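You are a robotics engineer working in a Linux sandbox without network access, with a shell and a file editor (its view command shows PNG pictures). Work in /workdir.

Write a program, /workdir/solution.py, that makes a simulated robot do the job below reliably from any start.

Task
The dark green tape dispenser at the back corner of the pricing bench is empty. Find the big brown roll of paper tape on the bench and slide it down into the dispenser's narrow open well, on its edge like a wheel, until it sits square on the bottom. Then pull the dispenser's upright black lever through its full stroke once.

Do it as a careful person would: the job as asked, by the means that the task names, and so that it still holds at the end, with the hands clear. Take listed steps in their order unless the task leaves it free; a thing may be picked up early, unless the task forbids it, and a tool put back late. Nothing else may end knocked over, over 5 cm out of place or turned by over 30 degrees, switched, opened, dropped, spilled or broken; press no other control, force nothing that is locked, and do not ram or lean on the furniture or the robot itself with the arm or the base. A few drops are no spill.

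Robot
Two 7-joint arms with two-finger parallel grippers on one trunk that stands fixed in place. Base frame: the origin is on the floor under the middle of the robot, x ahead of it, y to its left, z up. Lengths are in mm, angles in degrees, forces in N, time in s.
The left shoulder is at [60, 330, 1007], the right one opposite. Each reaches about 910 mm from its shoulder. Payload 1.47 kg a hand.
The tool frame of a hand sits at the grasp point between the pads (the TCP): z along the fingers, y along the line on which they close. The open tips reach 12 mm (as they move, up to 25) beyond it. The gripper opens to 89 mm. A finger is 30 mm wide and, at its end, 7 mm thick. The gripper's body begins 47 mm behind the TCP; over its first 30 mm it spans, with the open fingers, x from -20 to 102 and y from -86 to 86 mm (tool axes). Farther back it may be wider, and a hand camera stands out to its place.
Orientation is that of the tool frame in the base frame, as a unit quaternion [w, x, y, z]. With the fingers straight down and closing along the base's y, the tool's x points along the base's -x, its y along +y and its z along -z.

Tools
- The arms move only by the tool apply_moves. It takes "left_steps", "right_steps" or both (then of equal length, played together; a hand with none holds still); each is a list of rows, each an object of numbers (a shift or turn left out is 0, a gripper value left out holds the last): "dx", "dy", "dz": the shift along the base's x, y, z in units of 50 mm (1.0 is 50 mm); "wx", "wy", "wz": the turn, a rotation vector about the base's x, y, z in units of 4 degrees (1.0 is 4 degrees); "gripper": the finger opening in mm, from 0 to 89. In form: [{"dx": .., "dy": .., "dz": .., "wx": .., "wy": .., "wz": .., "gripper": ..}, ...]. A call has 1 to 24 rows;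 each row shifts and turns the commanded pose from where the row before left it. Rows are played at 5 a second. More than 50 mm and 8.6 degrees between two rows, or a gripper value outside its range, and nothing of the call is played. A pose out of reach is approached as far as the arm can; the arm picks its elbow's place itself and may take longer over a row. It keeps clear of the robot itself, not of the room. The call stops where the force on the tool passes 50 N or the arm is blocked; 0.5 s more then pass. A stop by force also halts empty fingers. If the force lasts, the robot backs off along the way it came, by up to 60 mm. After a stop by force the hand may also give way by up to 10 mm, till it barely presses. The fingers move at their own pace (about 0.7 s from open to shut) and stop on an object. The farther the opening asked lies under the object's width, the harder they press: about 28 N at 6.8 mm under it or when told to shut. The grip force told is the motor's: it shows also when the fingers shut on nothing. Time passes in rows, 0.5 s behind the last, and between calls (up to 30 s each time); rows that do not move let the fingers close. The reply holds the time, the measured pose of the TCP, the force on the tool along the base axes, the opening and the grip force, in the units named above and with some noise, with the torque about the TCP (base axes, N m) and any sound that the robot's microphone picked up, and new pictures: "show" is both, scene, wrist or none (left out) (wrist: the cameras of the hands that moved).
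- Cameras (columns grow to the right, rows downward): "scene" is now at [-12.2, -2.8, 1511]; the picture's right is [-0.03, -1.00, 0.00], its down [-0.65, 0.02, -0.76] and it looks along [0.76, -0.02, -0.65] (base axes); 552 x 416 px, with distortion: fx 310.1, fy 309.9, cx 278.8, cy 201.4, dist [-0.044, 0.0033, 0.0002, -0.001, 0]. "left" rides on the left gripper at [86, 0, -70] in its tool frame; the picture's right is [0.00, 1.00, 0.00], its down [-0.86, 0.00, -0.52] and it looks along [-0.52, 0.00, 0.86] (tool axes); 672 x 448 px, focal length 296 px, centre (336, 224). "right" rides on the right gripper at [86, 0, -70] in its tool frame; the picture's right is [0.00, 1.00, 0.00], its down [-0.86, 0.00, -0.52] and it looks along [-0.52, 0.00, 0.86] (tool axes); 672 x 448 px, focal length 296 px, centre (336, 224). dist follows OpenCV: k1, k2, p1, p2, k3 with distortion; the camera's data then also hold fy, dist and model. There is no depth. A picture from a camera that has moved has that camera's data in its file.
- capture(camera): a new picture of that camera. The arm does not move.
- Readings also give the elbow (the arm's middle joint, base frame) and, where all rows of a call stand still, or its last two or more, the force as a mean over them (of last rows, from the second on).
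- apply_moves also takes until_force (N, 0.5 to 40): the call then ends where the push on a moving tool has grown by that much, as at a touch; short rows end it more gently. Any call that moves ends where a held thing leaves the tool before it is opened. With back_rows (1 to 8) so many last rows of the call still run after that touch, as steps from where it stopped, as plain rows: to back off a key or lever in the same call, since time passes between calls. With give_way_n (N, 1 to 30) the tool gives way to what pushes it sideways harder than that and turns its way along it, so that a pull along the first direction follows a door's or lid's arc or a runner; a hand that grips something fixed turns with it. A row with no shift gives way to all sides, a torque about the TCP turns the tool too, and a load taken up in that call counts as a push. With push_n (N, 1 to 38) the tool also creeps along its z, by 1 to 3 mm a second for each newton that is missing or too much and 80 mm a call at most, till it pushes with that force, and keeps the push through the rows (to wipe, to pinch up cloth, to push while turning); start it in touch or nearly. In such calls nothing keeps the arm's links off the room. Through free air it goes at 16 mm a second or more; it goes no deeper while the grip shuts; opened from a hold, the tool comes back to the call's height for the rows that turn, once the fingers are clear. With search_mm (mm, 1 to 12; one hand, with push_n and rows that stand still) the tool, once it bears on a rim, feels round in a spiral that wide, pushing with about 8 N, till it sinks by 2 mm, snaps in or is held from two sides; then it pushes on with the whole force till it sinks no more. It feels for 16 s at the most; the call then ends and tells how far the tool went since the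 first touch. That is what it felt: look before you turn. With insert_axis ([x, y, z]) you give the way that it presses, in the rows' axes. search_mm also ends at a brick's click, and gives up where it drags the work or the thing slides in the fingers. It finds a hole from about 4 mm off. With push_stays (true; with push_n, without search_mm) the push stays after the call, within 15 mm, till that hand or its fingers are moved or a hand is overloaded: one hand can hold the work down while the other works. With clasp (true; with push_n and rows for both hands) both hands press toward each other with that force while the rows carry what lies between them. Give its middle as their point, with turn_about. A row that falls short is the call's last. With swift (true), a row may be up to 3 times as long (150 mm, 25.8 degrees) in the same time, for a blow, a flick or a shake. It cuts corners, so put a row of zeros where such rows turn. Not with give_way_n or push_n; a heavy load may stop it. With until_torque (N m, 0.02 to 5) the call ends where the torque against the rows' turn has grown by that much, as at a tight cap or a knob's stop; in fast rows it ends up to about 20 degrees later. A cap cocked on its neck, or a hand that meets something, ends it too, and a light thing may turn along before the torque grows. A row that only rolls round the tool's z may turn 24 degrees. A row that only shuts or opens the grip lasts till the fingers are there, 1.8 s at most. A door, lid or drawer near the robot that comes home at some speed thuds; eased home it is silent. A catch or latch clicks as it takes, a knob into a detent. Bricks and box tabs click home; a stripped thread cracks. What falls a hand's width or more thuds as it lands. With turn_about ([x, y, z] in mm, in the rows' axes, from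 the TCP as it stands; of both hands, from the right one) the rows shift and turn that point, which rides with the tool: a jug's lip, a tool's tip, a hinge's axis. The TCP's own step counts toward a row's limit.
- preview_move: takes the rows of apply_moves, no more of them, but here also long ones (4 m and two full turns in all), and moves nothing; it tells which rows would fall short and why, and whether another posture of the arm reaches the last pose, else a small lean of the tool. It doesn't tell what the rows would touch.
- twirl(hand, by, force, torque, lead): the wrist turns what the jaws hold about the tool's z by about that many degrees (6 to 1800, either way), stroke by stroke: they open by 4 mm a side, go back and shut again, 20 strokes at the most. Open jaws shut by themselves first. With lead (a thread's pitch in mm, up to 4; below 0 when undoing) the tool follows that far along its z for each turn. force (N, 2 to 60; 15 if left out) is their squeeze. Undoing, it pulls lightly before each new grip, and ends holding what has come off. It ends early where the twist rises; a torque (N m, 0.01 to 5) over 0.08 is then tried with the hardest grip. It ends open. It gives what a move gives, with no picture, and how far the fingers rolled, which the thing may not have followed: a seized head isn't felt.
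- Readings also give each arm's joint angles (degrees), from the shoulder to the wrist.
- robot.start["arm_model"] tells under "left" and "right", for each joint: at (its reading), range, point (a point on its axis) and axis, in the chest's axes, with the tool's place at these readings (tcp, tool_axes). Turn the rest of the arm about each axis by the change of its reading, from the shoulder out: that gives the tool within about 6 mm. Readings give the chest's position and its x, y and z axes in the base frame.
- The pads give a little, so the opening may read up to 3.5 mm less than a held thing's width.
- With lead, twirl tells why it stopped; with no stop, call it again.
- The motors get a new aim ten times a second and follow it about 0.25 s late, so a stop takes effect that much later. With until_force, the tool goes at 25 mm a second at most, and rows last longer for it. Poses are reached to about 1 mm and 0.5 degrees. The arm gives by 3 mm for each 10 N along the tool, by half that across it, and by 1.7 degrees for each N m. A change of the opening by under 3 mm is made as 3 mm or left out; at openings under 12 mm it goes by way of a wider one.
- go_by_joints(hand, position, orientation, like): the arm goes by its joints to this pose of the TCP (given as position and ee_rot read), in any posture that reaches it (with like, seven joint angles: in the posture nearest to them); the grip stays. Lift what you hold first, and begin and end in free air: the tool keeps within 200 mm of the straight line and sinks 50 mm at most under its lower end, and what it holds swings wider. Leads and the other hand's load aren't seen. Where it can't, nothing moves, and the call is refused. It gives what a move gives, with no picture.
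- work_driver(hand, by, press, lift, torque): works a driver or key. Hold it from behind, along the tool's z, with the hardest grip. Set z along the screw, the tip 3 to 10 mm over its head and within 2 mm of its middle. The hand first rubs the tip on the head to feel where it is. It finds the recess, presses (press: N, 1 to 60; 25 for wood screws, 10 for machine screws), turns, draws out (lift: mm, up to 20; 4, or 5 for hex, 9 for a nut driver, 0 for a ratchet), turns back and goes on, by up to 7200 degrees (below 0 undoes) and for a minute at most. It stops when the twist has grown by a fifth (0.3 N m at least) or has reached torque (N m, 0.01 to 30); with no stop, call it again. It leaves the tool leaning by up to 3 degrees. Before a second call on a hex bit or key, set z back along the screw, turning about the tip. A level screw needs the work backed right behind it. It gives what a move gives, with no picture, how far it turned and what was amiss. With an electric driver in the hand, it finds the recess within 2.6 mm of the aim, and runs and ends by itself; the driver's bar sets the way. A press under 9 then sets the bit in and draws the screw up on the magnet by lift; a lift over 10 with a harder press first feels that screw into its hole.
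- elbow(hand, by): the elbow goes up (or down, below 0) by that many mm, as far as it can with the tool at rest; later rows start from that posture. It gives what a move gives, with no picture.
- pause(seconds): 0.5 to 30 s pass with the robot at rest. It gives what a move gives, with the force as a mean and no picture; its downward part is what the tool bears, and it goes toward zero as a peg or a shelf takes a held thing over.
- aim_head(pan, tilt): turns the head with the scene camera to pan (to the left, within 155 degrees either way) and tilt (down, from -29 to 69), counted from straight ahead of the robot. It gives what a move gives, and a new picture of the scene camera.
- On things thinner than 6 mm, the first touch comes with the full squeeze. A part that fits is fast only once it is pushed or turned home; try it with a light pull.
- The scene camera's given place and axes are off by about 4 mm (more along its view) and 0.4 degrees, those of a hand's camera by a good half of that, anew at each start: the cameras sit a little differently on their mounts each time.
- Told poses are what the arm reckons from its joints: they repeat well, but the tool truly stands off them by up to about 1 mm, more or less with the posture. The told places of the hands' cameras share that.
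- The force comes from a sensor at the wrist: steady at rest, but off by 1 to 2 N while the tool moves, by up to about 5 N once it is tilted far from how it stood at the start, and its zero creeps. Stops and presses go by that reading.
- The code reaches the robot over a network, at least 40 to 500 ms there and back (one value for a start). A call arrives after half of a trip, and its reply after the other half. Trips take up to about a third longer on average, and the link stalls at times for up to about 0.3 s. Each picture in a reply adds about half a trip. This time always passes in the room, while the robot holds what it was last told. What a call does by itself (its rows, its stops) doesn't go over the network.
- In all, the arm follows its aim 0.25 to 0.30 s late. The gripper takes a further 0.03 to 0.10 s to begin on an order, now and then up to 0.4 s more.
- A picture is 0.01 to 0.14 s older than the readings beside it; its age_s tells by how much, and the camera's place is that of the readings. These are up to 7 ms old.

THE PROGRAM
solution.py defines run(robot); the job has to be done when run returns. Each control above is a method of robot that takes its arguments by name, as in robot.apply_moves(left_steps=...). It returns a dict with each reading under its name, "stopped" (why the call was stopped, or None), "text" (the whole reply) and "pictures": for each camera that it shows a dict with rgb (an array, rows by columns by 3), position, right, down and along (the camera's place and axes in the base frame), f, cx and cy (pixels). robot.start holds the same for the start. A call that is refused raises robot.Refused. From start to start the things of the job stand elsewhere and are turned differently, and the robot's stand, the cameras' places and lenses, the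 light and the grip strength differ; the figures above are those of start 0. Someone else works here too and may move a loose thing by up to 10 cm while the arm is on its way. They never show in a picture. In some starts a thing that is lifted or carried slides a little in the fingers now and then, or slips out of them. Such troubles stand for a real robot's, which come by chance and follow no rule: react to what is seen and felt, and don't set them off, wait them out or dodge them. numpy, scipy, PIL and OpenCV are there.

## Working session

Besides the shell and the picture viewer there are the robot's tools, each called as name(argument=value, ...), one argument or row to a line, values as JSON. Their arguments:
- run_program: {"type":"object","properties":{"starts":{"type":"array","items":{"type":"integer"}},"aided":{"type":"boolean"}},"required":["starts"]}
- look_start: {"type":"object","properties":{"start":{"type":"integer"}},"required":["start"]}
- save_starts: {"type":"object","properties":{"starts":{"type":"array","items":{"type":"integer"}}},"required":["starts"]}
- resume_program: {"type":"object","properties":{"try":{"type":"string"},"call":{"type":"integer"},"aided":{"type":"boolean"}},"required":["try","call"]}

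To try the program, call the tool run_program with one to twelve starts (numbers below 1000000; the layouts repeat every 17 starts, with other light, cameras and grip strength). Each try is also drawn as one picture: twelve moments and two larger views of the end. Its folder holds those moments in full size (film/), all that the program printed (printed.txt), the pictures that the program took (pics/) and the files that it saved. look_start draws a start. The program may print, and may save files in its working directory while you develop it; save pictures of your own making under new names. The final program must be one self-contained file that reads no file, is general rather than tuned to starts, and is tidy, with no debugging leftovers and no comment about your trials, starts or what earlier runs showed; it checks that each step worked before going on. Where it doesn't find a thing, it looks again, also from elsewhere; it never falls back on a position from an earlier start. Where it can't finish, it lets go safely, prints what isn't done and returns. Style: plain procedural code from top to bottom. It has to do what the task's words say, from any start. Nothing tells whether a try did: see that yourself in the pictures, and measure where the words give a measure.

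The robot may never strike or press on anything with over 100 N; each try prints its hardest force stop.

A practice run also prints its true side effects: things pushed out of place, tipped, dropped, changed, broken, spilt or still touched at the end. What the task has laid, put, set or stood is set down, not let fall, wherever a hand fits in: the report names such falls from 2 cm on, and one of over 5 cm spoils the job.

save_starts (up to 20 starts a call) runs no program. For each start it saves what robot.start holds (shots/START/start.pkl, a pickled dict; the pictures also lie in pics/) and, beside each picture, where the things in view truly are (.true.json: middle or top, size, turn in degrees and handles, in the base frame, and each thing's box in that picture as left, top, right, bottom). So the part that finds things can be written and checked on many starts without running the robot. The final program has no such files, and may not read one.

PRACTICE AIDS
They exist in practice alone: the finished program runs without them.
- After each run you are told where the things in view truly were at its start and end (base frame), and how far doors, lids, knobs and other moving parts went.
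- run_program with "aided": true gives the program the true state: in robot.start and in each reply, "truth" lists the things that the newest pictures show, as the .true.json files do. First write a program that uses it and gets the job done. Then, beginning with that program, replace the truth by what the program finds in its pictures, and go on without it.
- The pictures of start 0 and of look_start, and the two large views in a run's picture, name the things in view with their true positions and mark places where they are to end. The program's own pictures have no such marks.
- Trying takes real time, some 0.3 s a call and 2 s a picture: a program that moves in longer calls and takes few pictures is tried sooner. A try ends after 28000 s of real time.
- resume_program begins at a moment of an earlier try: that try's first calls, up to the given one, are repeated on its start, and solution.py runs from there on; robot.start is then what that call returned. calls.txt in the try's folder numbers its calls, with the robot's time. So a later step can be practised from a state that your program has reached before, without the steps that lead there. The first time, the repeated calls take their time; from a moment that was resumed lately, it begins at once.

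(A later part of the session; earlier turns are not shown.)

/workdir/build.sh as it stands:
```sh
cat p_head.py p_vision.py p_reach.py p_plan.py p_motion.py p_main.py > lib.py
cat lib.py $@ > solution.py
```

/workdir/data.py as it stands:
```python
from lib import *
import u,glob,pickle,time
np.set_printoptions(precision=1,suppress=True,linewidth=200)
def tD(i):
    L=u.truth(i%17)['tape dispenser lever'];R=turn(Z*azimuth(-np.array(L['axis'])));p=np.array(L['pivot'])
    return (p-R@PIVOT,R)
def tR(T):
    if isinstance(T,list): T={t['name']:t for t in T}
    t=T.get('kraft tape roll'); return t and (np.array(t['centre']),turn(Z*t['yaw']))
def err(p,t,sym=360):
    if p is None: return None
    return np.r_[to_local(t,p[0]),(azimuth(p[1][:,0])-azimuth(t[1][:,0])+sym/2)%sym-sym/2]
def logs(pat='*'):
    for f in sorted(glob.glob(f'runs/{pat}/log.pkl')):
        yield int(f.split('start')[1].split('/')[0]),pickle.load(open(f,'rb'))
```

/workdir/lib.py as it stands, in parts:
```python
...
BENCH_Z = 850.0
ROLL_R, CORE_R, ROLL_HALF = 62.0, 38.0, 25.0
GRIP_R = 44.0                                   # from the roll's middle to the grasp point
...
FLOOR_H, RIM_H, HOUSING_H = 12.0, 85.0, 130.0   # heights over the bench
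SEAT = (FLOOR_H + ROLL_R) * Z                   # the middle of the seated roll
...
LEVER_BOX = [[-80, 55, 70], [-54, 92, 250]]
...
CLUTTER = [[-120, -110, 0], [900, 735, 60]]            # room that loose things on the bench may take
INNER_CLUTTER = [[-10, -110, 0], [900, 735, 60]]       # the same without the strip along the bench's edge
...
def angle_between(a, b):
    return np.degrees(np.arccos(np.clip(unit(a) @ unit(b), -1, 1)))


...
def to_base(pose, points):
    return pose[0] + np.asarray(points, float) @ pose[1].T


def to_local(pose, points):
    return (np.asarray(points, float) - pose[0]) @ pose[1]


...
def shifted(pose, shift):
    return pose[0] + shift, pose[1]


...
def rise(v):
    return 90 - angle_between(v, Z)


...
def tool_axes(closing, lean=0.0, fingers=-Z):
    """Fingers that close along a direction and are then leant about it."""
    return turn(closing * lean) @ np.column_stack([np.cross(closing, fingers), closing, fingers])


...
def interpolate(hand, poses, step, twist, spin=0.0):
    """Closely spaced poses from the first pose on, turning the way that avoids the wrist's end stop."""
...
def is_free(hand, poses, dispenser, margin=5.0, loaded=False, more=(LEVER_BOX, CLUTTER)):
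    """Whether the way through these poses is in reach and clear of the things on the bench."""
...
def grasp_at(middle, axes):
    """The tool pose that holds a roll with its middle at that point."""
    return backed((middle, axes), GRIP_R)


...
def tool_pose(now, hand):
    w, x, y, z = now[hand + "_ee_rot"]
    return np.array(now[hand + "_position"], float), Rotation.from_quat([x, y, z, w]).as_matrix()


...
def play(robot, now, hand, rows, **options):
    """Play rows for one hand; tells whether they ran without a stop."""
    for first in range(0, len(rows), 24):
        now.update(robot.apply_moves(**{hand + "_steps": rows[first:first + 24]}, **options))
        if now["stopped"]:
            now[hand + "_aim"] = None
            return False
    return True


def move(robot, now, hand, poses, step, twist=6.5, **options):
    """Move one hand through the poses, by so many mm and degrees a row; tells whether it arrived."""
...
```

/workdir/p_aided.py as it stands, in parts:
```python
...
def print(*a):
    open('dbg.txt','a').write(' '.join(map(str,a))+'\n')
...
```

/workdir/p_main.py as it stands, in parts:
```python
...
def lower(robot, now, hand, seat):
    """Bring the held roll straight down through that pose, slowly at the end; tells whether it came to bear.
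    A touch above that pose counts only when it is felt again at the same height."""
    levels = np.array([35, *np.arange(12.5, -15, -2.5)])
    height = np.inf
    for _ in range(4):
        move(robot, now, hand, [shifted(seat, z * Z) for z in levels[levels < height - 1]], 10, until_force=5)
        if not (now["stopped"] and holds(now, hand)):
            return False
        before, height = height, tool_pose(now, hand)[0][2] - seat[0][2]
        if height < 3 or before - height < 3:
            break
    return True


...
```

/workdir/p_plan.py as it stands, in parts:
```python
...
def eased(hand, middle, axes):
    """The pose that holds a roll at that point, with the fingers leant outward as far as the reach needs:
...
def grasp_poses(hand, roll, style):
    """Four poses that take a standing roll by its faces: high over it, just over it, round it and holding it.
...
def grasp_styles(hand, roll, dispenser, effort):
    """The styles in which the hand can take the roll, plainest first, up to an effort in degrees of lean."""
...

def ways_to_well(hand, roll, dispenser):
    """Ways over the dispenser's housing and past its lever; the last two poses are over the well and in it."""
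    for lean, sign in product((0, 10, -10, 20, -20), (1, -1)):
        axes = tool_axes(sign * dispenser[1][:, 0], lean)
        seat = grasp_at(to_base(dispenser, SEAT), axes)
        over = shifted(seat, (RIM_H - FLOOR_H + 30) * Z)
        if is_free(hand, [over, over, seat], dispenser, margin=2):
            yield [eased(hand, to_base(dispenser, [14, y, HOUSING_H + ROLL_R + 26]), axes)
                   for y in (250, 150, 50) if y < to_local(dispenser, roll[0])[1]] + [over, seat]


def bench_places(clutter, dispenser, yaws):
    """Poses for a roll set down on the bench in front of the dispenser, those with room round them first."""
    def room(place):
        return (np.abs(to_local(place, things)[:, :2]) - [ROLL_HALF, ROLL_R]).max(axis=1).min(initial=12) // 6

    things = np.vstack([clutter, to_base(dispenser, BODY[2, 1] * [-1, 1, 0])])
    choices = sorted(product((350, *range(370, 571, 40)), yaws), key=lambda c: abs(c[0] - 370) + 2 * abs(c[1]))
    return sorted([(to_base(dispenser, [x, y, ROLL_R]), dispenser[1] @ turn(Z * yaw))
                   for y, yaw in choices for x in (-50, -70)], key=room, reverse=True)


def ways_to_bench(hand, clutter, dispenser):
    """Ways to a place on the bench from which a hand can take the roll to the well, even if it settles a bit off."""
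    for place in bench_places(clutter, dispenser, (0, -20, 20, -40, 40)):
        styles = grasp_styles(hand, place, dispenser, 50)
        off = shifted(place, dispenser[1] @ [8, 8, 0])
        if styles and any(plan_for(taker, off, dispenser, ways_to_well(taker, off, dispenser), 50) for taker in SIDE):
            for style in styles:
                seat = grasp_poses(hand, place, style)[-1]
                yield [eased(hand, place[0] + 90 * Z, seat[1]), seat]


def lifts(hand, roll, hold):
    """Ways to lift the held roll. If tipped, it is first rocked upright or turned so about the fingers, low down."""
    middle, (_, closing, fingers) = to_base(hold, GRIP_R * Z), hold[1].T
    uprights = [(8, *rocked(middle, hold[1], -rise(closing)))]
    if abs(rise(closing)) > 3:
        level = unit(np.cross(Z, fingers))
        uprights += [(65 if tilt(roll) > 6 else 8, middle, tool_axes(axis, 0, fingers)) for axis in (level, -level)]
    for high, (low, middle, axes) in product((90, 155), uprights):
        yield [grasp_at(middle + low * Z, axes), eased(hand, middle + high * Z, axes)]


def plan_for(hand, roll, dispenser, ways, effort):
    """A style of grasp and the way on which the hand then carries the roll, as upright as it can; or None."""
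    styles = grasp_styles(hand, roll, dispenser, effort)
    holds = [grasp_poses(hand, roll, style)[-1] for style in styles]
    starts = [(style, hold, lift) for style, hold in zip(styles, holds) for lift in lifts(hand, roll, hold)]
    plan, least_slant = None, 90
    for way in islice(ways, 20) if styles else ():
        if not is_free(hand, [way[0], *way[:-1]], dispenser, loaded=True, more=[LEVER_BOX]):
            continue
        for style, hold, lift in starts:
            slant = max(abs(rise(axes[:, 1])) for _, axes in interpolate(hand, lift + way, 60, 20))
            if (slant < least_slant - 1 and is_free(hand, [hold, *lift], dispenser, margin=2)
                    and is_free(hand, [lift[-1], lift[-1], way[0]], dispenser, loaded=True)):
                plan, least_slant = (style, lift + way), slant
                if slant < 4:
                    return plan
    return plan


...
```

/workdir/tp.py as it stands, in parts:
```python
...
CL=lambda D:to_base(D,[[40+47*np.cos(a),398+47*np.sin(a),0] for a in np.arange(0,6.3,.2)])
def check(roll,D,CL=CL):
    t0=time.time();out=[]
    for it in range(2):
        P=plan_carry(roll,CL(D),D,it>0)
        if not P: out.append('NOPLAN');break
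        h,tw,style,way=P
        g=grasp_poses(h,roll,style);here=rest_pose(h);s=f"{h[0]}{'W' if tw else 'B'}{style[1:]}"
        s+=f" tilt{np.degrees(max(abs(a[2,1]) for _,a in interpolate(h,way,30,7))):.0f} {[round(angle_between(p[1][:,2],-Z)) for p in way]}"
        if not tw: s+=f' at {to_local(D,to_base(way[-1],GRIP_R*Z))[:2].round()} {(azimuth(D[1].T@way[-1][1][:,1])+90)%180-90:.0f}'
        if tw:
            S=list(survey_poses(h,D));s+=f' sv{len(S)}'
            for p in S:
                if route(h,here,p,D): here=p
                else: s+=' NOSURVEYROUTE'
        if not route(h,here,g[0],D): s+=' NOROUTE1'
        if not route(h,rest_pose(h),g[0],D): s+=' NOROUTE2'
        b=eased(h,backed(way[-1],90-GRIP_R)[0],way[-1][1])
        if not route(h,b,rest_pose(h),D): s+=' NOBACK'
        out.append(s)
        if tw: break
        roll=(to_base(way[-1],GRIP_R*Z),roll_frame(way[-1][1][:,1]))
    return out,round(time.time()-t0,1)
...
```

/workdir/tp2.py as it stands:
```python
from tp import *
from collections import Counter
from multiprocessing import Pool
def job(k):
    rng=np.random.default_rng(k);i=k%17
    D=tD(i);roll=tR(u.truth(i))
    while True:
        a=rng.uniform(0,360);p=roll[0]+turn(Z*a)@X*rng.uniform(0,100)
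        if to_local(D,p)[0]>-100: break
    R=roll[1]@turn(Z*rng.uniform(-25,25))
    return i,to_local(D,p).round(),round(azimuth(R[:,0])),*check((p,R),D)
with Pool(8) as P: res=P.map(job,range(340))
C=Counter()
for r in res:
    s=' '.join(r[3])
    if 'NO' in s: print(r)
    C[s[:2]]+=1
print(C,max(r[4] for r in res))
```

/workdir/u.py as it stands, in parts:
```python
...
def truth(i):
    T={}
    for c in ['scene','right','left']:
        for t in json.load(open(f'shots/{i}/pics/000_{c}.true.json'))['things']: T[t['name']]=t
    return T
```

run_program(
  starts=[408012,408013,408014,408015,408016,680000,680001,680003,680006,680008,680012,680015],
)

```text
start 408012: the program ran to its end; ended at 144 s after 67 calls; force stops 0; side effects: none; picture: runs/028_start408012/film.png
truly, at the start (base frame, mm): kraft tape roll middle [383.0, 358.0, 912.0], turned 20.0 degrees; tape dispenser lever middle [408.0, -13.0, 1040.0], turned to -0.0 degrees (shut 0.0, open 60.0); tub sealer press lever middle [730.0, 27.0, 1068.0], turned to -0.0 degrees (shut 0.0, open 35.0); tub sealer power switch middle [617.0, -10.0, 871.0], turned to -25.0 degrees (shut -25.0, open 25.0)
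truly, at the end (base frame, mm): kraft tape roll middle [473.0, -92.0, 924.0], turned 0.0 degrees; tape dispenser lever middle [408.0, -13.0, 1040.0], turned to -0.0 degrees (shut 0.0, open 60.0); thermometer read key middle [490.0, 545.0, 881.0], slid to -0.0 (shut 0.0, open 3.0); infrared thermometer middle [490.0, 527.0, 864.0], turned 180.0 degrees; cabbage pickle tub middle [512.0, 310.0, 880.0], turned 180.0 degrees
truly, parts that move: tape dispenser lever turns from 0 (shut) to 60 (open) degrees: -0 at the start, -0 to 60 on the way, -0 at the end; tub sealer press lever turns from 0 (shut) to 35 (open) degrees: -0 at the start, -0 to -0 on the way, -0 at the end; tub sealer power switch turns from -25 (shut) to 25 (open) degrees: -25 at the start, -25 to -25 on the way, -25 at the end; thermometer read key slides from 0 (shut) to 3 (open) mm: -0 at the start, -0 to -0 on the way, -0 at the end; tub sealer carriage slides from 0 (shut) to 120 (open) mm: 0 at the start, 0 to 0 on the way, 0 at the end
Done: the roll sits in the well and the lever went through its stroke once.

start 408013: the program ran to its end; ended at 224 s after 104 calls; force stops 0; side effects: none; picture: runs/028_start408013/film.png
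truly, at the start (base frame, mm): kraft tape roll middle [447.0, 338.0, 912.0], turned 33.0 degrees; tape dispenser lever middle [408.0, -13.0, 1040.0], turned to -0.0 degrees (shut 0.0, open 60.0)
truly, at the end (base frame, mm): kraft tape roll middle [476.0, -83.0, 924.0], turned 0.0 degrees; tape dispenser lever middle [408.0, -13.0, 1040.0], turned to -0.0 degrees (shut 0.0, open 60.0); thermometer read key middle [490.0, 545.0, 881.0], slid to -0.0 (shut 0.0, open 3.0); infrared thermometer middle [490.0, 527.0, 864.0], turned 180.0 degrees
truly, parts that move: tape dispenser lever turns from 0 (shut) to 60 (open) degrees: -0 at the start, -0 to 60 on the way, -0 at the end; thermometer read key slides from 0 (shut) to 3 (open) mm: -0 at the start, -0 to -0 on the way, -0 at the end; tub sealer press lever turns from 0 (shut) to 35 (open) degrees: -0 at the start, -0 to -0 on the way, -0 at the end; tub sealer power switch turns from -25 (shut) to 25 (open) degrees: -25 at the start, -25 to -25 on the way, -25 at the end; tub sealer carriage slides from 0 (shut) to 120 (open) mm: 0 at the start, 0 to 0 on the way, 0 at the end
The roll slipped out of the fingers; looking for it.
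The roll slipped out of the fingers; looking for it.
Done: the roll sits in the well and the lever went through its stroke once.

start 408014: the program ran to its end; ended at 208 s after 101 calls; force stops 0; side effects: none; picture: runs/028_start408014/film.png
truly, at the start (base frame, mm): kraft tape roll middle [399.0, 336.0, 912.0], turned 102.0 degrees; tape dispenser lever middle [408.0, -13.0, 1040.0], turned to -0.0 degrees (shut 0.0, open 60.0); tub sealer press lever middle [730.0, 27.0, 1068.0], turned to -0.0 degrees (shut 0.0, open 35.0); tub sealer power switch middle [617.0, -10.0, 871.0], turned to -25.0 degrees (shut -25.0, open 25.0)
truly, at the end (base frame, mm): kraft tape roll middle [476.0, -83.0, 924.0], turned -180.0 degrees; tape dispenser lever middle [408.0, -13.0, 1040.0], turned to -0.0 degrees (shut 0.0, open 60.0); thermometer read key middle [490.0, 545.0, 881.0], slid to -0.0 (shut 0.0, open 3.0); infrared thermometer middle [490.0, 527.0, 864.0], turned 180.0 degrees
truly, parts that move: tape dispenser lever turns from 0 (shut) to 60 (open) degrees: -0 at the start, -0 to 60 on the way, -0 at the end; tub sealer press lever turns from 0 (shut) to 35 (open) degrees: -0 at the start, -0 to -0 on the way, -0 at the end; tub sealer power switch turns from -25 (shut) to 25 (open) degrees: -25 at the start, -25 to -25 on the way, -25 at the end; thermometer read key slides from 0 (shut) to 3 (open) mm: -0 at the start, -0 to -0 on the way, -0 at the end; tub sealer carriage slides from 0 (shut) to 120 (open) mm: 0 at the start, 0 to 0 on the way, 0 at the end
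The roll slipped out of the fingers; looking for it.
Done: the roll sits in the well and the lever went through its stroke once.

start 408015: the program ran to its end; ended at 128 s after 64 calls; force stops 0; side effects: none; picture: runs/028_start408015/film.png
truly, at the start (base frame, mm): kraft tape roll middle [398.0, 101.0, 912.0], turned 1.0 degrees; tape dispenser lever middle [408.0, -63.0, 1040.0], turned to -0.0 degrees (shut 0.0, open 60.0)
truly, at the end (base frame, mm): kraft tape roll middle [475.0, -133.0, 924.0], turned 0.0 degrees; tape dispenser lever middle [408.0, -63.0, 1040.0], turned to -0.0 degrees (shut 0.0, open 60.0); thermometer read key middle [490.0, 495.0, 881.0], slid to -0.0 (shut 0.0, open 3.0); infrared thermometer middle [490.0, 477.0, 864.0], turned 180.0 degrees
truly, parts that move: tape dispenser lever turns from 0 (shut) to 60 (open) degrees: -0 at the start, -0 to 60 on the way, -0 at the end; thermometer read key slides from 0 (shut) to 3 (open) mm: -0 at the start, -0 to -0 on the way, -0 at the end; tub sealer press lever turns from 0 (shut) to 35 (open) degrees: -0 at the start, -0 to -0 on the way, -0 at the end; tub sealer power switch turns from -25 (shut) to 25 (open) degrees: -25 at the start, -25 to -25 on the way, -25 at the end; tub sealer carriage slides from 0 (shut) to 120 (open) mm: 0 at the start, 0 to 0 on the way, 0 at the end
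Done: the roll sits in the well and the lever went through its stroke once.

start 408016: the program ran to its end; ended at 252 s after 119 calls; force stops 0; side effects: tape roll on the floor; picture: runs/028_start408016/film.png
truly, at the start (base frame, mm): kraft tape roll middle [770.0, 183.0, 912.0], turned -9.0 degrees; tape dispenser roll well top [486.0, -186.0, 862.0], turned 135.0 degrees; tape dispenser lever middle [492.0, -86.0, 1040.0], turned to -0.0 degrees (shut 0.0, open 60.0)
truly, at the end (base frame, mm): tape dispenser lever middle [492.0, -86.0, 1040.0], turned to -0.0 degrees (shut 0.0, open 60.0)
truly, parts that move: tape dispenser lever turns from 0 (shut) to 60 (open) degrees: -0 at the start, -0 to -0 on the way, -0 at the end; tub sealer press lever turns from 0 (shut) to 35 (open) degrees: -0 at the start, -0 to -0 on the way, -0 at the end; tub sealer power switch turns from -25 (shut) to 25 (open) degrees: -25 at the start, -25 to -25 on the way, -25 at the end; tub sealer carriage slides from 0 (shut) to 120 (open) mm: 0 at the start, 0 to 0 on the way, 0 at the end; thermometer read key slides from 0 (shut) to 3 (open) mm: -0 at the start, -0 to -0 on the way, -0 at the end
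The roll slipped out of the fingers; looking for it.
Not done: loading the roll and pulling the lever (the roll was not found at a place where a hand can take it).

start 680000: the program ran to its end; ended at 125 s after 64 calls; force stops 0; side effects: none; picture: runs/028_start680000/film.png
truly, at the start (base frame, mm): kraft tape roll middle [498.0, 255.0, 912.0], turned 10.0 degrees; tape dispenser lever middle [508.0, -213.0, 1040.0], turned to -0.0 degrees (shut 0.0, open 60.0)
truly, at the end (base frame, mm): kraft tape roll middle [575.0, -291.0, 923.0], turned 0.0 degrees; tape dispenser lever middle [508.0, -213.0, 1040.0], turned to -0.0 degrees (shut 0.0, open 60.0)
truly, parts that move: tape dispenser lever turns from 0 (shut) to 60 (open) degrees: -0 at the start, -0 to 60 on the way, -0 at the end; thermometer read key slides from 0 (shut) to 3 (open) mm: -0 at the start, -0 to -0 on the way, -0 at the end; tub sealer press lever turns from 0 (shut) to 35 (open) degrees: -0 at the start, -0 to -0 on the way, -0 at the end; tub sealer carriage slides from 0 (shut) to 120 (open) mm: 0 at the start, 0 to 0 on the way, 0 at the end; tub sealer power switch turns from -25 (shut) to 25 (open) degrees: -25 at the start, -25 to -25 on the way, -25 at the end; pricing bench fourth bay top drawer slides from 0 (shut) to 336 (open) mm: 0 at the start, 0 to 0 on the way, 0 at the end
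Done: the roll sits in the well and the lever went through its stroke once.

start 680001: the program ran to its end; ended at 148 s after 68 calls; force stops 0; side effects: none; picture: runs/028_start680001/film.png
truly, at the start (base frame, mm): kraft tape roll middle [340.0, 453.0, 912.0], turned -7.0 degrees; tape dispenser lever middle [358.0, -63.0, 1040.0], turned to -0.0 degrees (shut 0.0, open 60.0); cabbage pickle tub middle [498.0, 260.0, 880.0], turned 180.0 degrees; tub sealer press lever middle [680.0, -23.0, 1068.0], turned to -0.0 degrees (shut 0.0, open 35.0); thermometer read key middle [440.0, 495.0, 881.0], slid to -0.0 (shut 0.0, open 3.0); infrared thermometer middle [440.0, 477.0, 864.0], turned 180.0 degrees; radish pickle tub middle [608.0, 260.0, 880.0], turned 180.0 degrees
truly, at the end (base frame, mm): kraft tape roll middle [426.0, -133.0, 923.0], turned 0.0 degrees; tape dispenser lever middle [358.0, -63.0, 1040.0], turned to -0.0 degrees (shut 0.0, open 60.0); thermometer read key middle [440.0, 495.0, 881.0], slid to -0.0 (shut 0.0, open 3.0); infrared thermometer middle [440.0, 477.0, 864.0], turned 180.0 degrees; cabbage pickle tub middle [498.0, 260.0, 880.0], turned 180.0 degrees
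truly, parts that move: tape dispenser lever turns from 0 (shut) to 60 (open) degrees: -0 at the start, -0 to 60 on the way, -0 at the end; tub sealer press lever turns from 0 (shut) to 35 (open) degrees: -0 at the start, -0 to -0 on the way, -0 at the end; thermometer read key slides from 0 (shut) to 3 (open) mm: -0 at the start, -0 to -0 on the way, -0 at the end; tub sealer power switch turns from -25 (shut) to 25 (open) degrees: -25 at the start, -25 to -25 on the way, -25 at the end; tub sealer carriage slides from 0 (shut) to 120 (open) mm: 0 at the start, 0 to 0 on the way, 0 at the end
Done: the roll sits in the well and the lever went through its stroke once.

start 680003: the program ran to its end; ended at 136 s after 66 calls; force stops 0; side effects: none; picture: runs/028_start680003/film.png
truly, at the start (base frame, mm): kraft tape roll middle [350.0, 321.0, 911.0], turned -10.0 degrees; tape dispenser lever middle [358.0, -63.0, 1040.0], turned to -0.0 degrees (shut 0.0, open 60.0)
truly, at the end (base frame, mm): kraft tape roll middle [427.0, -138.0, 924.0], turned 0.0 degrees; tape dispenser lever middle [358.0, -63.0, 1040.0], turned to -0.0 degrees (shut 0.0, open 60.0); thermometer read key middle [440.0, 495.0, 881.0], slid to -0.0 (shut 0.0, open 3.0); infrared thermometer middle [440.0, 477.0, 864.0], turned 180.0 degrees
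truly, parts that move: tape dispenser lever turns from 0 (shut) to 60 (open) degrees: -0 at the start, -0 to 60 on the way, -0 at the end; thermometer read key slides from 0 (shut) to 3 (open) mm: -0 at the start, -0 to -0 on the way, -0 at the end; tub sealer press lever turns from 0 (shut) to 35 (open) degrees: -0 at the start, -0 to -0 on the way, -0 at the end; tub sealer power switch turns from -25 (shut) to 25 (open) degrees: -25 at the start, -25 to -25 on the way, -25 at the end; tub sealer carriage slides from 0 (shut) to 120 (open) mm: 0 at the start, 0 to 0 on the way, 0 at the end
Done: the roll sits in the well and the lever went through its stroke once.

start 680006: the program ran to its end; ended at 167 s after 84 calls; force stops 0; side effects: none; picture: runs/028_start680006/film.png
truly, at the start (base frame, mm): kraft tape roll middle [338.0, 435.0, 912.0], turned -5.0 degrees; tape dispenser lever middle [358.0, -63.0, 1040.0], turned to -0.0 degrees (shut 0.0, open 60.0); tub sealer press lever middle [680.0, -23.0, 1068.0], turned to -0.0 degrees (shut 0.0, open 35.0); cabbage pickle tub middle [498.0, 260.0, 880.0], turned -180.0 degrees; tub sealer power switch middle [567.0, -60.0, 871.0], turned to -25.0 degrees (shut -25.0, open 25.0); thermometer read key middle [440.0, 495.0, 881.0], slid to -0.0 (shut 0.0, open 3.0); radish pickle tub middle [608.0, 260.0, 880.0], turned -180.0 degrees; infrared thermometer middle [440.0, 477.0, 864.0], turned -180.0 degrees
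truly, at the end (base frame, mm): kraft tape roll middle [425.0, -139.0, 923.0], turned 0.0 degrees; tape dispenser lever middle [358.0, -63.0, 1040.0], turned to -0.0 degrees (shut 0.0, open 60.0); thermometer read key middle [440.0, 495.0, 881.0], slid to -0.0 (shut 0.0, open 3.0); infrared thermometer middle [440.0, 477.0, 864.0], turned -180.0 degrees; cabbage pickle tub middle [498.0, 260.0, 880.0], turned -180.0 degrees
truly, parts that move: tape dispenser lever turns from 0 (shut) to 60 (open) degrees: -0 at the start, -0 to 60 on the way, -0 at the end; tub sealer press lever turns from 0 (shut) to 35 (open) degrees: -0 at the start, -0 to -0 on the way, -0 at the end; tub sealer power switch turns from -25 (shut) to 25 (open) degrees: -25 at the start, -25 to -25 on the way, -25 at the end; thermometer read key slides from 0 (shut) to 3 (open) mm: -0 at the start, -0 to -0 on the way, -0 at the end; tub sealer carriage slides from 0 (shut) to 120 (open) mm: 0 at the start, 0 to 0 on the way, 0 at the end
The roll slipped out of the fingers; looking for it.
Done: the roll sits in the well and the lever went through its stroke once.

start 680008: the program ran to its end; ended at 170 s after 84 calls; force stops 0; side effects: none; picture: runs/028_start680008/film.png
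truly, at the start (base frame, mm): kraft tape roll middle [351.0, 469.0, 912.0], turned -32.0 degrees; tape dispenser lever middle [358.0, -63.0, 1040.0], turned to -0.0 degrees (shut 0.0, open 60.0); tub sealer press lever middle [680.0, -23.0, 1068.0], turned to -0.0 degrees (shut 0.0, open 35.0); cabbage pickle tub middle [560.0, 294.0, 880.0], turned 180.0 degrees; thermometer read key middle [440.0, 495.0, 881.0], slid to -0.0 (shut 0.0, open 3.0)
truly, at the end (base frame, mm): kraft tape roll middle [426.0, -138.0, 924.0], turned 0.0 degrees; tape dispenser lever middle [358.0, -63.0, 1040.0], turned to -0.0 degrees (shut 0.0, open 60.0); thermometer read key middle [440.0, 495.0, 881.0], slid to -0.0 (shut 0.0, open 3.0); infrared thermometer middle [440.0, 477.0, 864.0], turned 180.0 degrees
truly, parts that move: tape dispenser lever turns from 0 (shut) to 60 (open) degrees: -0 at the start, -0 to 60 on the way, -0 at the end; tub sealer press lever turns from 0 (shut) to 35 (open) degrees: -0 at the start, -0 to -0 on the way, -0 at the end; thermometer read key slides from 0 (shut) to 3 (open) mm: -0 at the start, -0 to -0 on the way, -0 at the end; tub sealer power switch turns from -25 (shut) to 25 (open) degrees: -25 at the start, -25 to -25 on the way, -25 at the end; tub sealer carriage slides from 0 (shut) to 120 (open) mm: 0 at the start, 0 to 0 on the way, 0 at the end
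The roll slipped out of the fingers; looking for it.
Done: the roll sits in the well and the lever went through its stroke once.

start 680012: the program ran to its end; ended at 155 s after 71 calls; force stops 0; side effects: none; picture: runs/028_start680012/film.png
truly, at the start (base frame, mm): kraft tape roll middle [383.0, 358.0, 912.0], turned 20.0 degrees; tape dispenser lever middle [408.0, -13.0, 1040.0], turned to -0.0 degrees (shut 0.0, open 60.0); cabbage pickle tub middle [512.0, 310.0, 880.0], turned 180.0 degrees
truly, at the end (base frame, mm): kraft tape roll middle [476.0, -92.0, 924.0], turned 0.0 degrees; tape dispenser lever middle [408.0, -13.0, 1040.0], turned to -0.0 degrees (shut 0.0, open 60.0); thermometer read key middle [490.0, 545.0, 881.0], slid to -0.0 (shut 0.0, open 3.0); infrared thermometer middle [490.0, 527.0, 864.0], turned 180.0 degrees; cabbage pickle tub middle [512.0, 310.0, 880.0], turned 180.0 degrees
truly, parts that move: tape dispenser lever turns from 0 (shut) to 60 (open) degrees: -0 at the start, -0 to 60 on the way, -0 at the end; thermometer read key slides from 0 (shut) to 3 (open) mm: -0 at the start, -0 to -0 on the way, -0 at the end; tub sealer press lever turns from 0 (shut) to 35 (open) degrees: -0 at the start, -0 to -0 on the way, -0 at the end; tub sealer power switch turns from -25 (shut) to 25 (open) degrees: -25 at the start, -25 to -25 on the way, -25 at the end; tub sealer carriage slides from 0 (shut) to 120 (open) mm: 0 at the start, 0 to 0 on the way, 0 at the end
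Done: the roll sits in the well and the lever went through its stroke once.

start 680015: the program ran to its end; ended at 134 s after 67 calls; force stops 0; side effects: none; picture: runs/028_start680015/film.png
truly, at the start (base frame, mm): kraft tape roll middle [398.0, 101.0, 912.0], turned 1.0 degrees; tape dispenser lever middle [408.0, -63.0, 1040.0], turned to -0.0 degrees (shut 0.0, open 60.0); cabbage pickle tub middle [583.0, 260.0, 880.0], turned 180.0 degrees; tub sealer press lever middle [730.0, -23.0, 1068.0], turned to -0.0 degrees (shut 0.0, open 35.0)
truly, at the end (base frame, mm): kraft tape roll middle [475.0, -133.0, 924.0], turned 0.0 degrees; tape dispenser lever middle [408.0, -63.0, 1040.0], turned to -0.0 degrees (shut 0.0, open 60.0); thermometer read key middle [490.0, 495.0, 881.0], slid to -0.0 (shut 0.0, open 3.0); infrared thermometer middle [490.0, 477.0, 864.0], turned 180.0 degrees
truly, parts that move: tape dispenser lever turns from 0 (shut) to 60 (open) degrees: -0 at the start, -0 to 60 on the way, -0 at the end; tub sealer press lever turns from 0 (shut) to 35 (open) degrees: -0 at the start, -0 to -0 on the way, -0 at the end; thermometer read key slides from 0 (shut) to 3 (open) mm: -0 at the start, -0 to -0 on the way, -0 at the end; tub sealer power switch turns from -25 (shut) to 25 (open) degrees: -25 at the start, -25 to -25 on the way, -25 at the end; tub sealer carriage slides from 0 (shut) to 120 (open) mm: 0 at the start, 0 to 0 on the way, 0 at the end
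Done: the roll sits in the well and the lever went through its stroke once.
```

```bash
cd /workdir && sed -n 20,62p runs/028_start408016/calls.txt | sed 's/ s / /;s/apply_moves/M/' | tr '\n' ';'; python - <<'E'
from PIL import Image, ImageDraw
import glob
f=[p for p in sorted(glob.glob('runs/028_start408016/pics/*.png')) if 'scene' not in p][5:17]
im=Image.new('RGB',(4*400,3*267))
for i,k in enumerate(f):
    a=Image.open(k).resize((400,267));ImageDraw.Draw(a).text((3,3),k[-14:],fill='yellow');im.paste(a,(i%4*400,i//4*267))
im.save('z.png')
E
```

```text
20 53.6 M;21 58.7 M;22 60.0 pause;23 60.4 capture;24 64.2 M;25 65.5 pause;26 65.8 capture;27 69.9 M;28 71.5 M;29 74.5 M;30 76.2 M;31 81.8 M;32 83.0 pause;33 83.2 capture;34 84.5 M;35 90.2 M;36 91.5 pause;37 91.7 capture;38 93.8 M;39 96.0 M;40 97.7 M;41 98.9 pause;42 99.2 capture;43 104.5 M;44 110.2 M;45 111.5 pause;46 111.8 capture;47 114.5 M;48 115.8 pause;49 116.0 capture;50 119.8 M;51 121.6 M;52 122.6 M;53 124.2 M;54 127.2 M;55 129.2 M;56 131.4 M;57 133.1 M;58 134.3 pause;59 134.6 capture;60 139.8 M;61 141.3 aim_head;62 142.7 pause;
```

View /workdir/z.png

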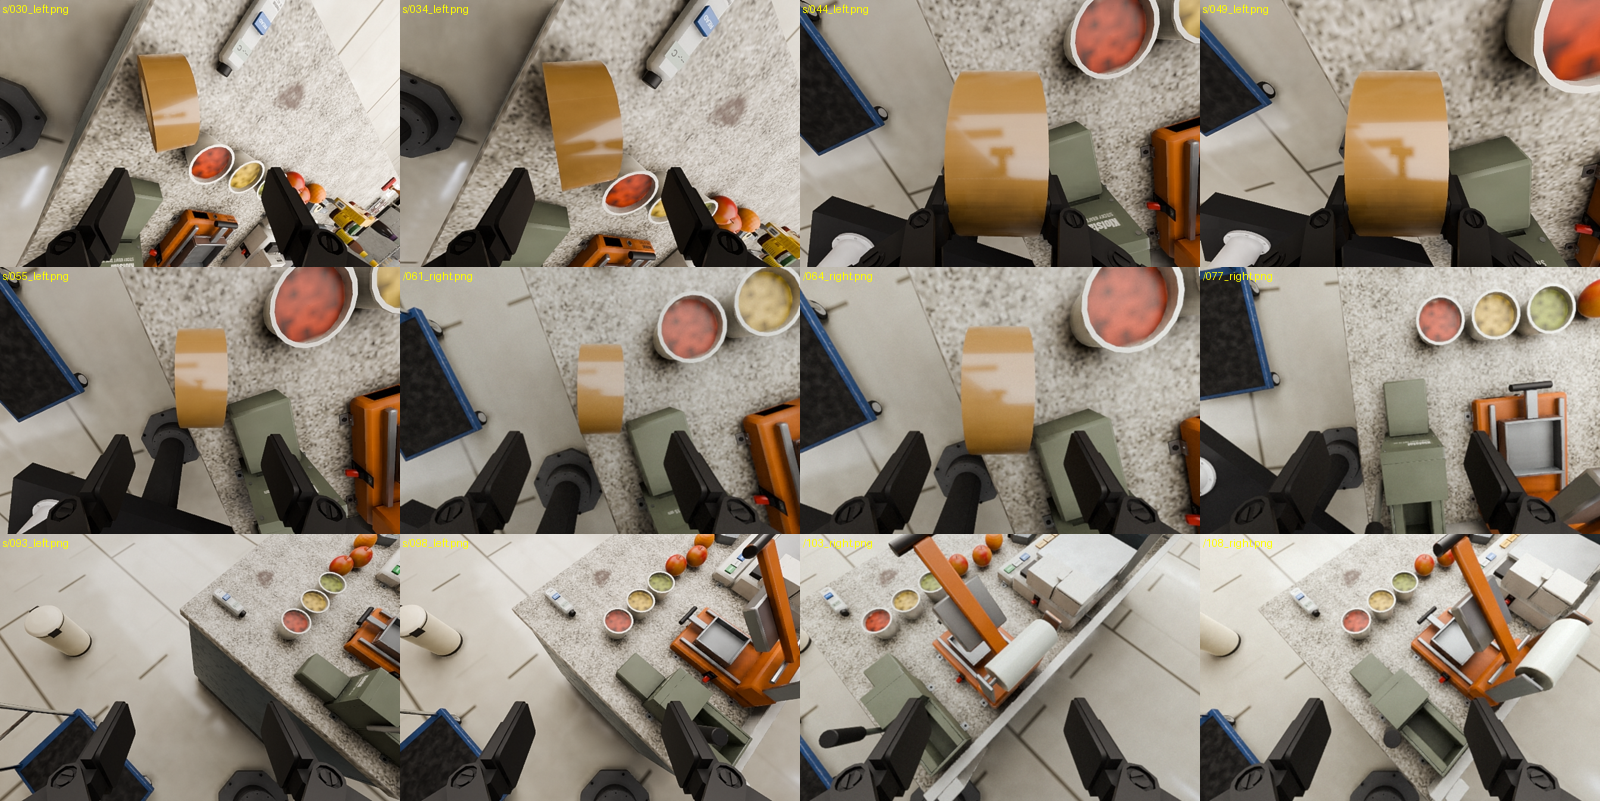

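```bash
cd /workdir && python - <<'E'
s=open('p_plan.py').read()
def rep(old,new):
    global s
    assert s.count(old)==1,old
    s=s.replace(old,new)
rep(s[s.index('def ways_to_well'):s.index('def bench_places')],'''def ways_to_well(hand, roll, dispenser):
    """Ways over the dispenser's housing and past its lever, if possible not across its front corner at the bench's
    edge. The last two poses are over the well and in it."""
    ahead = to_local(dispenser, roll[0])[1]
    stations = [[14, y, HOUSING_H + ROLL_R + 26] for y in (250, 150, 50) if y < ahead]
    courses = [[[-22, 350, ROLL_R + 90], *stations], stations] if ahead > 320 else [stations]
    for lean, course, sign in product((0, 10, -10, 20, -20), courses, (1, -1)):
        axes = tool_axes(sign * dispenser[1][:, 0], lean)
        seat = grasp_at(to_base(dispenser, SEAT), axes)
        over = shifted(seat, (RIM_H - FLOOR_H + 30) * Z)
        if is_free(hand, [over, over, seat], dispenser, margin=2):
            yield [eased(hand, middle, axes) for middle in to_base(dispenser, np.reshape(course, (-1, 3)))] + [over, seat]


''')
rep('''            yield [eased(hand, middle, axes) for middle in to_base(dispenser, np.reshape(course, (-1, 3)))] + [over, seat]
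''','''            yield [eased(hand, to_base(dispenser, station), axes) for station in course] + [over, seat]
''')
rep('''            for style in styles:
                seat = grasp_poses(hand, place, style)[-1]
                yield [eased(hand, place[0] + 90 * Z, seat[1]), seat]
''','''            for high, style in product((15, 90), styles):
                seat = grasp_poses(hand, place, style)[-1]
                yield [eased(hand, place[0] + high * Z, seat[1]), seat]
''')
rep('product((90, 155), uprights)','product((15, 90, 155), uprights)')
rep('eased(hand, middle + high * Z, axes)]','eased(hand, middle + max(low, high) * Z, axes)]')
rep('''    """A style of grasp and the way on which the hand then carries the roll, as upright as it can; or None."""
''','''    """A style of grasp and the way on which the hand then carries the roll, as upright as it can; or None.
    A shift along the free strip at the bench's edge stays low, other ways pass over all loose things."""
''')
rep('islice(ways, 20)','islice(ways, 30)')
rep('''            continue
        for style, hold, lift in starts:
''','''            continue
        things = [LEVER_BOX, INNER_CLUTTER if way[0][0][2] < BENCH_Z + 150 else CLUTTER]
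        for style, hold, lift in starts:
''')
rep('''way[0]], dispenser, loaded=True)):''','''way[0]], dispenser, loaded=True, more=things)):''')
open('p_plan.py','w').write(s)
s=open('p_main.py').read()
rep('    height = np.inf\n','    height = tool_pose(now, hand)[0][2] - seat[0][2]\n')
open('p_main.py','w').write(s)
s=open('tp.py').read()
rep("{[round(angle_between(p[1][:,2],-Z)) for p in way]}","{[(round(angle_between(p[1][:,2],-Z)),round(to_base(p,GRIP_R*Z)[2]-912)) for p in way[:4]]}")
open('tp.py','w').write(s)
E
sh build.sh; python tp.py
```

```text
0 ['rW(20, 0) tilt1 [(20, 8), (25, 90), (0, 90), (5, 156)] sv3'] 0.1 ('right', (-1, 30))
1 ['lW(0, 0) tilt0 [(0, 8), (0, 90), (0, 90), (0, 156)] sv3'] 0.1 ('right', (1, 30))
2 ['lB(50, 0) tilt1 [(50, 8), (50, 15), (30, 15), (30, 0)] at [-70. 370.] -20', 'rW(30, 0) tilt0 [(30, 8), (35, 90), (35, 90), (25, 156)] sv3'] 1.4 ('left', (-1, 30))
3 ['lW(0, 0) tilt0 [(0, 7), (0, 89), (0, 90), (0, 156)] sv3'] 0.1 ('right', (1, 30))
4 ['lB(0, 0) tilt0 [(0, 8), (0, 90), (0, 90), (0, 0)] at [-50. 370.] 0', 'rW(0, 0) tilt0 [(0, 8), (0, 90), (0, 90), (0, 156)] sv3'] 0.7 ('right', (-1, 30))
5 ['lW(0, 0) tilt0 [(0, 8), (0, 90), (0, 90), (0, 156)] sv3'] 0.1 ('right', (1, 30))
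6 ['lW(0, 0) tilt0 [(0, 8), (0, 90), (0, 90), (0, 156)] sv3'] 0.1 ('right', (1, 30))
7 ['lB(0, 0) tilt0 [(0, 8), (0, 155), (0, 15), (0, 0)] at [-50. 370.] 0', 'rW(30, 0) tilt4 [(30, 8), (35, 90), (35, 90), (33, 156)] sv3'] 0.6 ('right', (-1, 30))
8 ['lW(0, 0) tilt0 [(0, 8), (0, 90), (0, 90), (0, 156)] sv3'] 0.1 ('right', (1, 30))
9 ['lB(0, 0) tilt1 [(0, 8), (5, 90), (0, 90), (0, 0)] at [-50. 370.] 0', 'rW(0, 0) tilt0 [(0, 8), (0, 90), (0, 90), (5, 156)] sv3'] 0.7 ('right', (-1, 30))
10 ['lB(0, 0) tilt2 [(0, 8), (5, 90), (0, 90), (0, 0)] at [-50. 370.] 0', 'rW(0, 0) tilt0 [(0, 8), (0, 90), (0, 90), (5, 156)] sv3'] 0.6 ('right', (-1, 30))
11 ['lB(10, 0) tilt1 [(10, 8), (10, 15), (0, 15), (0, 0)] at [-70. 350.] -20', 'rW(20, 0) tilt0 [(20, 8), (25, 90), (25, 90), (20, 156)] sv3'] 1.7 ('left', (-1, 30))
12 ['lW(0, 0) tilt0 [(0, 8), (0, 90), (0, 90), (0, 156)] sv3'] 0.1 ('right', (1, 30))
13 ['lW(0, 0) tilt0 [(0, 8), (0, 90), (0, 90), (0, 156)] sv3'] 0.1 ('right', (1, 30))
14 ['lW(0, 0) tilt0 [(0, 8), (0, 90), (0, 90), (0, 156)] sv3'] 0.1 ('right', (1, 30))
15 ['lW(0, 0) tilt0 [(0, 8), (0, 155), (0, 156), (5, 156)] sv3'] 0.1 ('right', (1, 30))
16 ['lB(0, 17) tilt2 [(17, 13), (17, 95), (0, 15), (0, 0)] at [-70. 350.] -20', 'rW(20, 0) tilt0 [(20, 8), (25, 90), (25, 90), (20, 156)] sv3'] 3.1 ('left', (-1, 30))
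```

```bash
cd /workdir && python - <<'E'
def rep(old,new):
    global s
    assert s.count(old)==1,old
    s=s.replace(old,new)
s=open('p_main.py').read()
rep('''    height = tool_pose(now, hand)[0][2] - seat[0][2]
    for _ in range(4):
        move(robot, now, hand, [shifted(seat, z * Z) for z in levels[levels < height - 1]], 10, until_force=5)
''','''    height = max(tool_pose(now, hand)[0][2] - seat[0][2], 0)
    for attempt in range(4):
        move(robot, now, hand, [shifted(seat, z * Z) for z in levels[levels < height - 1]], 10, until_force=5)
''')
rep('if height < 3 or before - height < 3:','if height < 3 or (attempt > 0 and before - height < 3):')
open('p_main.py','w').write(s)
s=open('p_plan.py').read()
rep('    ahead = to_local(dispenser, roll[0])[1]\n','    aside, ahead, _ = to_local(dispenser, roll[0])\n')
rep('if ahead > 320 else','if aside < -22 and ahead > 320 else')
rep('''        things = [LEVER_BOX, INNER_CLUTTER if way[0][0][2] < BENCH_Z + 150 else CLUTTER]
        for style, hold, lift in starts:
''','''        low = way[0][0][2] < BENCH_Z + 150
        things = [LEVER_BOX, INNER_CLUTTER if low else CLUTTER]
        for style, hold, lift in starts:
            if low and lift[-1][0][2] > BENCH_Z + 150:
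                continue
''')
open('p_plan.py','w').write(s)
E
sh build.sh; python tp.py | grep B; cat > t25.py <<'E'
from tp import *
D=tD(16);roll=tR(u.truth(16));h='left'
ways=list(islice(ways_to_bench(h,CL(D),D),3))
for st in grasp_styles(h,roll,D,210)[:3]:
    hold=grasp_poses(h,roll,st)[-1]
    for lift in list(lifts(h,roll,hold))[:3]:
        for way in ways:
            print(st[1:],to_local(D,to_base(lift[1],GRIP_R*Z)),round(max(abs(rise(a[:,1])) for _,a in interpolate(h,lift+way,60,20))),is_free(h,[hold,*lift],D,margin=2),[is_free(h,[lift[-1],lift[-1],way[0]],D,m,loaded=True,more=[INNER_CLUTTER]) for m in(5,0.1,-100)])
E
python t25.py
```

```text
2 ['lB(50, 0) tilt1 [(50, 8), (50, 15), (30, 15), (30, 0)] at [-70. 370.] -20', 'rW(30, 0) tilt0 [(30, 8), (35, 90), (35, 90), (25, 156)] sv3'] 1.6 ('left', (-1, 30))
4 ['lB(0, 0) tilt0 [(0, 8), (0, 90), (0, 90), (0, 0)] at [-50. 370.] 0', 'rW(0, 0) tilt0 [(0, 8), (0, 90), (0, 90), (0, 156)] sv3'] 0.4 ('right', (-1, 30))
7 ['lB(0, 0) tilt0 [(0, 8), (0, 90), (0, 90), (0, 0)] at [-50. 370.] 0', 'rW(30, 0) tilt4 [(30, 8), (35, 90), (35, 90), (33, 156)] sv3'] 0.7 ('right', (-1, 30))
9 ['lB(0, 0) tilt1 [(0, 8), (5, 90), (0, 90), (0, 0)] at [-50. 370.] 0', 'rW(0, 0) tilt0 [(0, 8), (0, 90), (0, 90), (5, 156)] sv3'] 0.4 ('right', (-1, 30))
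10 ['lB(0, 0) tilt2 [(0, 8), (5, 90), (0, 90), (0, 0)] at [-50. 370.] 0', 'rW(0, 0) tilt0 [(0, 8), (0, 90), (0, 90), (5, 156)] sv3'] 0.4 ('right', (-1, 30))
11 ['lB(10, 0) tilt1 [(10, 8), (10, 15), (0, 15), (0, 0)] at [-70. 350.] -20', 'rW(20, 0) tilt0 [(20, 8), (25, 90), (25, 90), (20, 156)] sv3'] 1.8 ('left', (-1, 30))
16 ['lB(-10, -17) tilt0 [(20, 13), (20, 20), (0, 15), (0, 0)] at [-70. 350.] -20', 'rW(20, 0) tilt0 [(20, 8), (25, 90), (25, 90), (20, 156)] sv3'] 3.2 ('left', (-1, 30))
(0, 17) [-59.9 461.4  77. ] 10 False [False, False, True]
(0, 17) [-59.9 461.4  77. ] 10 False [False, False, True]
(0, 17) [-59.9 461.4  77. ] 11 False [False, False, True]
(0, 17) [-75.5 450.1  81.6] 51 False [False, False, False]
(0, 17) [-75.5 450.1  81.6] 11 False [False, False, False]
(0, 17) [-75.5 450.1  81.6] 10 False [False, False, False]
(0, 17) [-75.5 450.1  81.6] 2 True [False, True, True]
(0, 17) [-75.5 450.1  81.6] 9 True [False, True, True]
(0, 17) [-75.5 450.1  81.6] 13 True [False, True, True]
(0, -17) [-59.9 461.4  77. ] 10 False [False, False, True]
(0, -17) [-59.9 461.4  77. ] 10 False [False, False, True]
(0, -17) [-59.9 461.4  77. ] 10 False [False, False, True]
(0, -17) [-75.5 450.1  81.6] 51 False [False, False, False]
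(0, -17) [-75.5 450.1  81.6] 11 False [False, False, False]
(0, -17) [-75.5 450.1  81.6] 10 False [False, False, False]
(0, -17) [-75.5 450.1  81.6] 2 True [False, True, True]
(0, -17) [-75.5 450.1  81.6] 9 True [False, True, True]
(0, -17) [-75.5 450.1  81.6] 13 True [False, True, True]
(-10, 17) [-59.9 461.4  77. ] 10 False [False, False, True]
(-10, 17) [-59.9 461.4  77. ] 12 False [False, False, True]
(-10, 17) [-59.9 461.4  77. ] 12 False [False, False, True]
(-10, 17) [-75.5 450.1  81.6] 10 True [False, True, True]
(-10, 17) [-75.5 450.1  81.6] 18 True [False, False, True]
(-10, 17) [-75.5 450.1  81.6] 19 True [False, False, True]
(-10, 17) [-75.5 450.1  81.6] 5 True [False, True, True]
(-10, 17) [-75.5 450.1  81.6] 8 True [False, True, True]
(-10, 17) [-75.5 450.1  81.6] 12 True [False, True, True]
```

```bash
cd /workdir && python - <<'E'
def rep(old,new):
    global s
    assert s.count(old)==1,old
    s=s.replace(old,new)
s=open('p_plan.py').read()
rep('''        things = [LEVER_BOX, INNER_CLUTTER if low else CLUTTER]
''','''        margin, things = (1, [LEVER_BOX, INNER_CLUTTER]) if low else (5, [LEVER_BOX, CLUTTER])
''')
rep('way[0]], dispenser, loaded=True, more=things)','way[0]], dispenser, margin, loaded=True, more=things)')
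open('p_plan.py','w').write(s)
E
sh build.sh; awk 'length>120' solution.py; python tp.py | grep B | cut -c1-100; python tp2.py; sh build.sh p_dev.py
```

```text
2 ['lB(50, 0) tilt1 [(50, 8), (50, 15), (30, 15), (30, 0)] at [-70. 370.] -20', 'rW(30, 0) tilt0 [(3
4 ['lB(0, 0) tilt0 [(0, 8), (0, 90), (0, 90), (0, 0)] at [-50. 370.] 0', 'rW(0, 0) tilt0 [(0, 8), (0
7 ['lB(0, 0) tilt0 [(0, 8), (0, 90), (0, 90), (0, 0)] at [-50. 370.] 0', 'rW(30, 0) tilt4 [(30, 8), 
9 ['lB(0, 0) tilt1 [(0, 8), (5, 90), (0, 90), (0, 0)] at [-50. 370.] 0', 'rW(0, 0) tilt0 [(0, 8), (0
10 ['lB(0, 0) tilt2 [(0, 8), (5, 90), (0, 90), (0, 0)] at [-50. 370.] 0', 'rW(0, 0) tilt0 [(0, 8), (
11 ['lB(10, 0) tilt1 [(10, 8), (10, 15), (0, 15), (0, 0)] at [-70. 350.] -20', 'rW(20, 0) tilt0 [(20
16 ['lB(0, 17) tilt2 [(17, 13), (17, 20), (0, 15), (0, 0)] at [-70. 350.] -20', 'rW(20, 0) tilt0 [(2
(2, array([-47., 533.,  62.]), 134, ['NOPLAN'], 17.3)
(11, array([-31., 370.,  62.]), -34, ['lB(-30, 0) tilt4 [(30, 8), (55, 90), (20, 90), (20, 0)] at [-70. 350.] -20 NOROUTE1 NOROUTE2', 'rW(20, 0) tilt0 [(20, 8), (25, 90), (25, 90), (20, 156)] sv3'], 9.4)
(16, array([ 28., 493.,  62.]), -20, ['NOPLAN'], 15.3)
(2, array([-28., 524.,  62.]), 132, ['NOPLAN'], 17.4)
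(2, array([-48., 525.,  62.]), 150, ['NOPLAN'], 18.9)
(2, array([-46., 531.,  62.]), 134, ['NOPLAN'], 16.8)
(15, array([-76., 144.,  62.]), 0, ['NOPLAN'], 2.1)
Counter({'lW': 179, 'lB': 139, 'rW': 16, 'NO': 6}) 24.1
```

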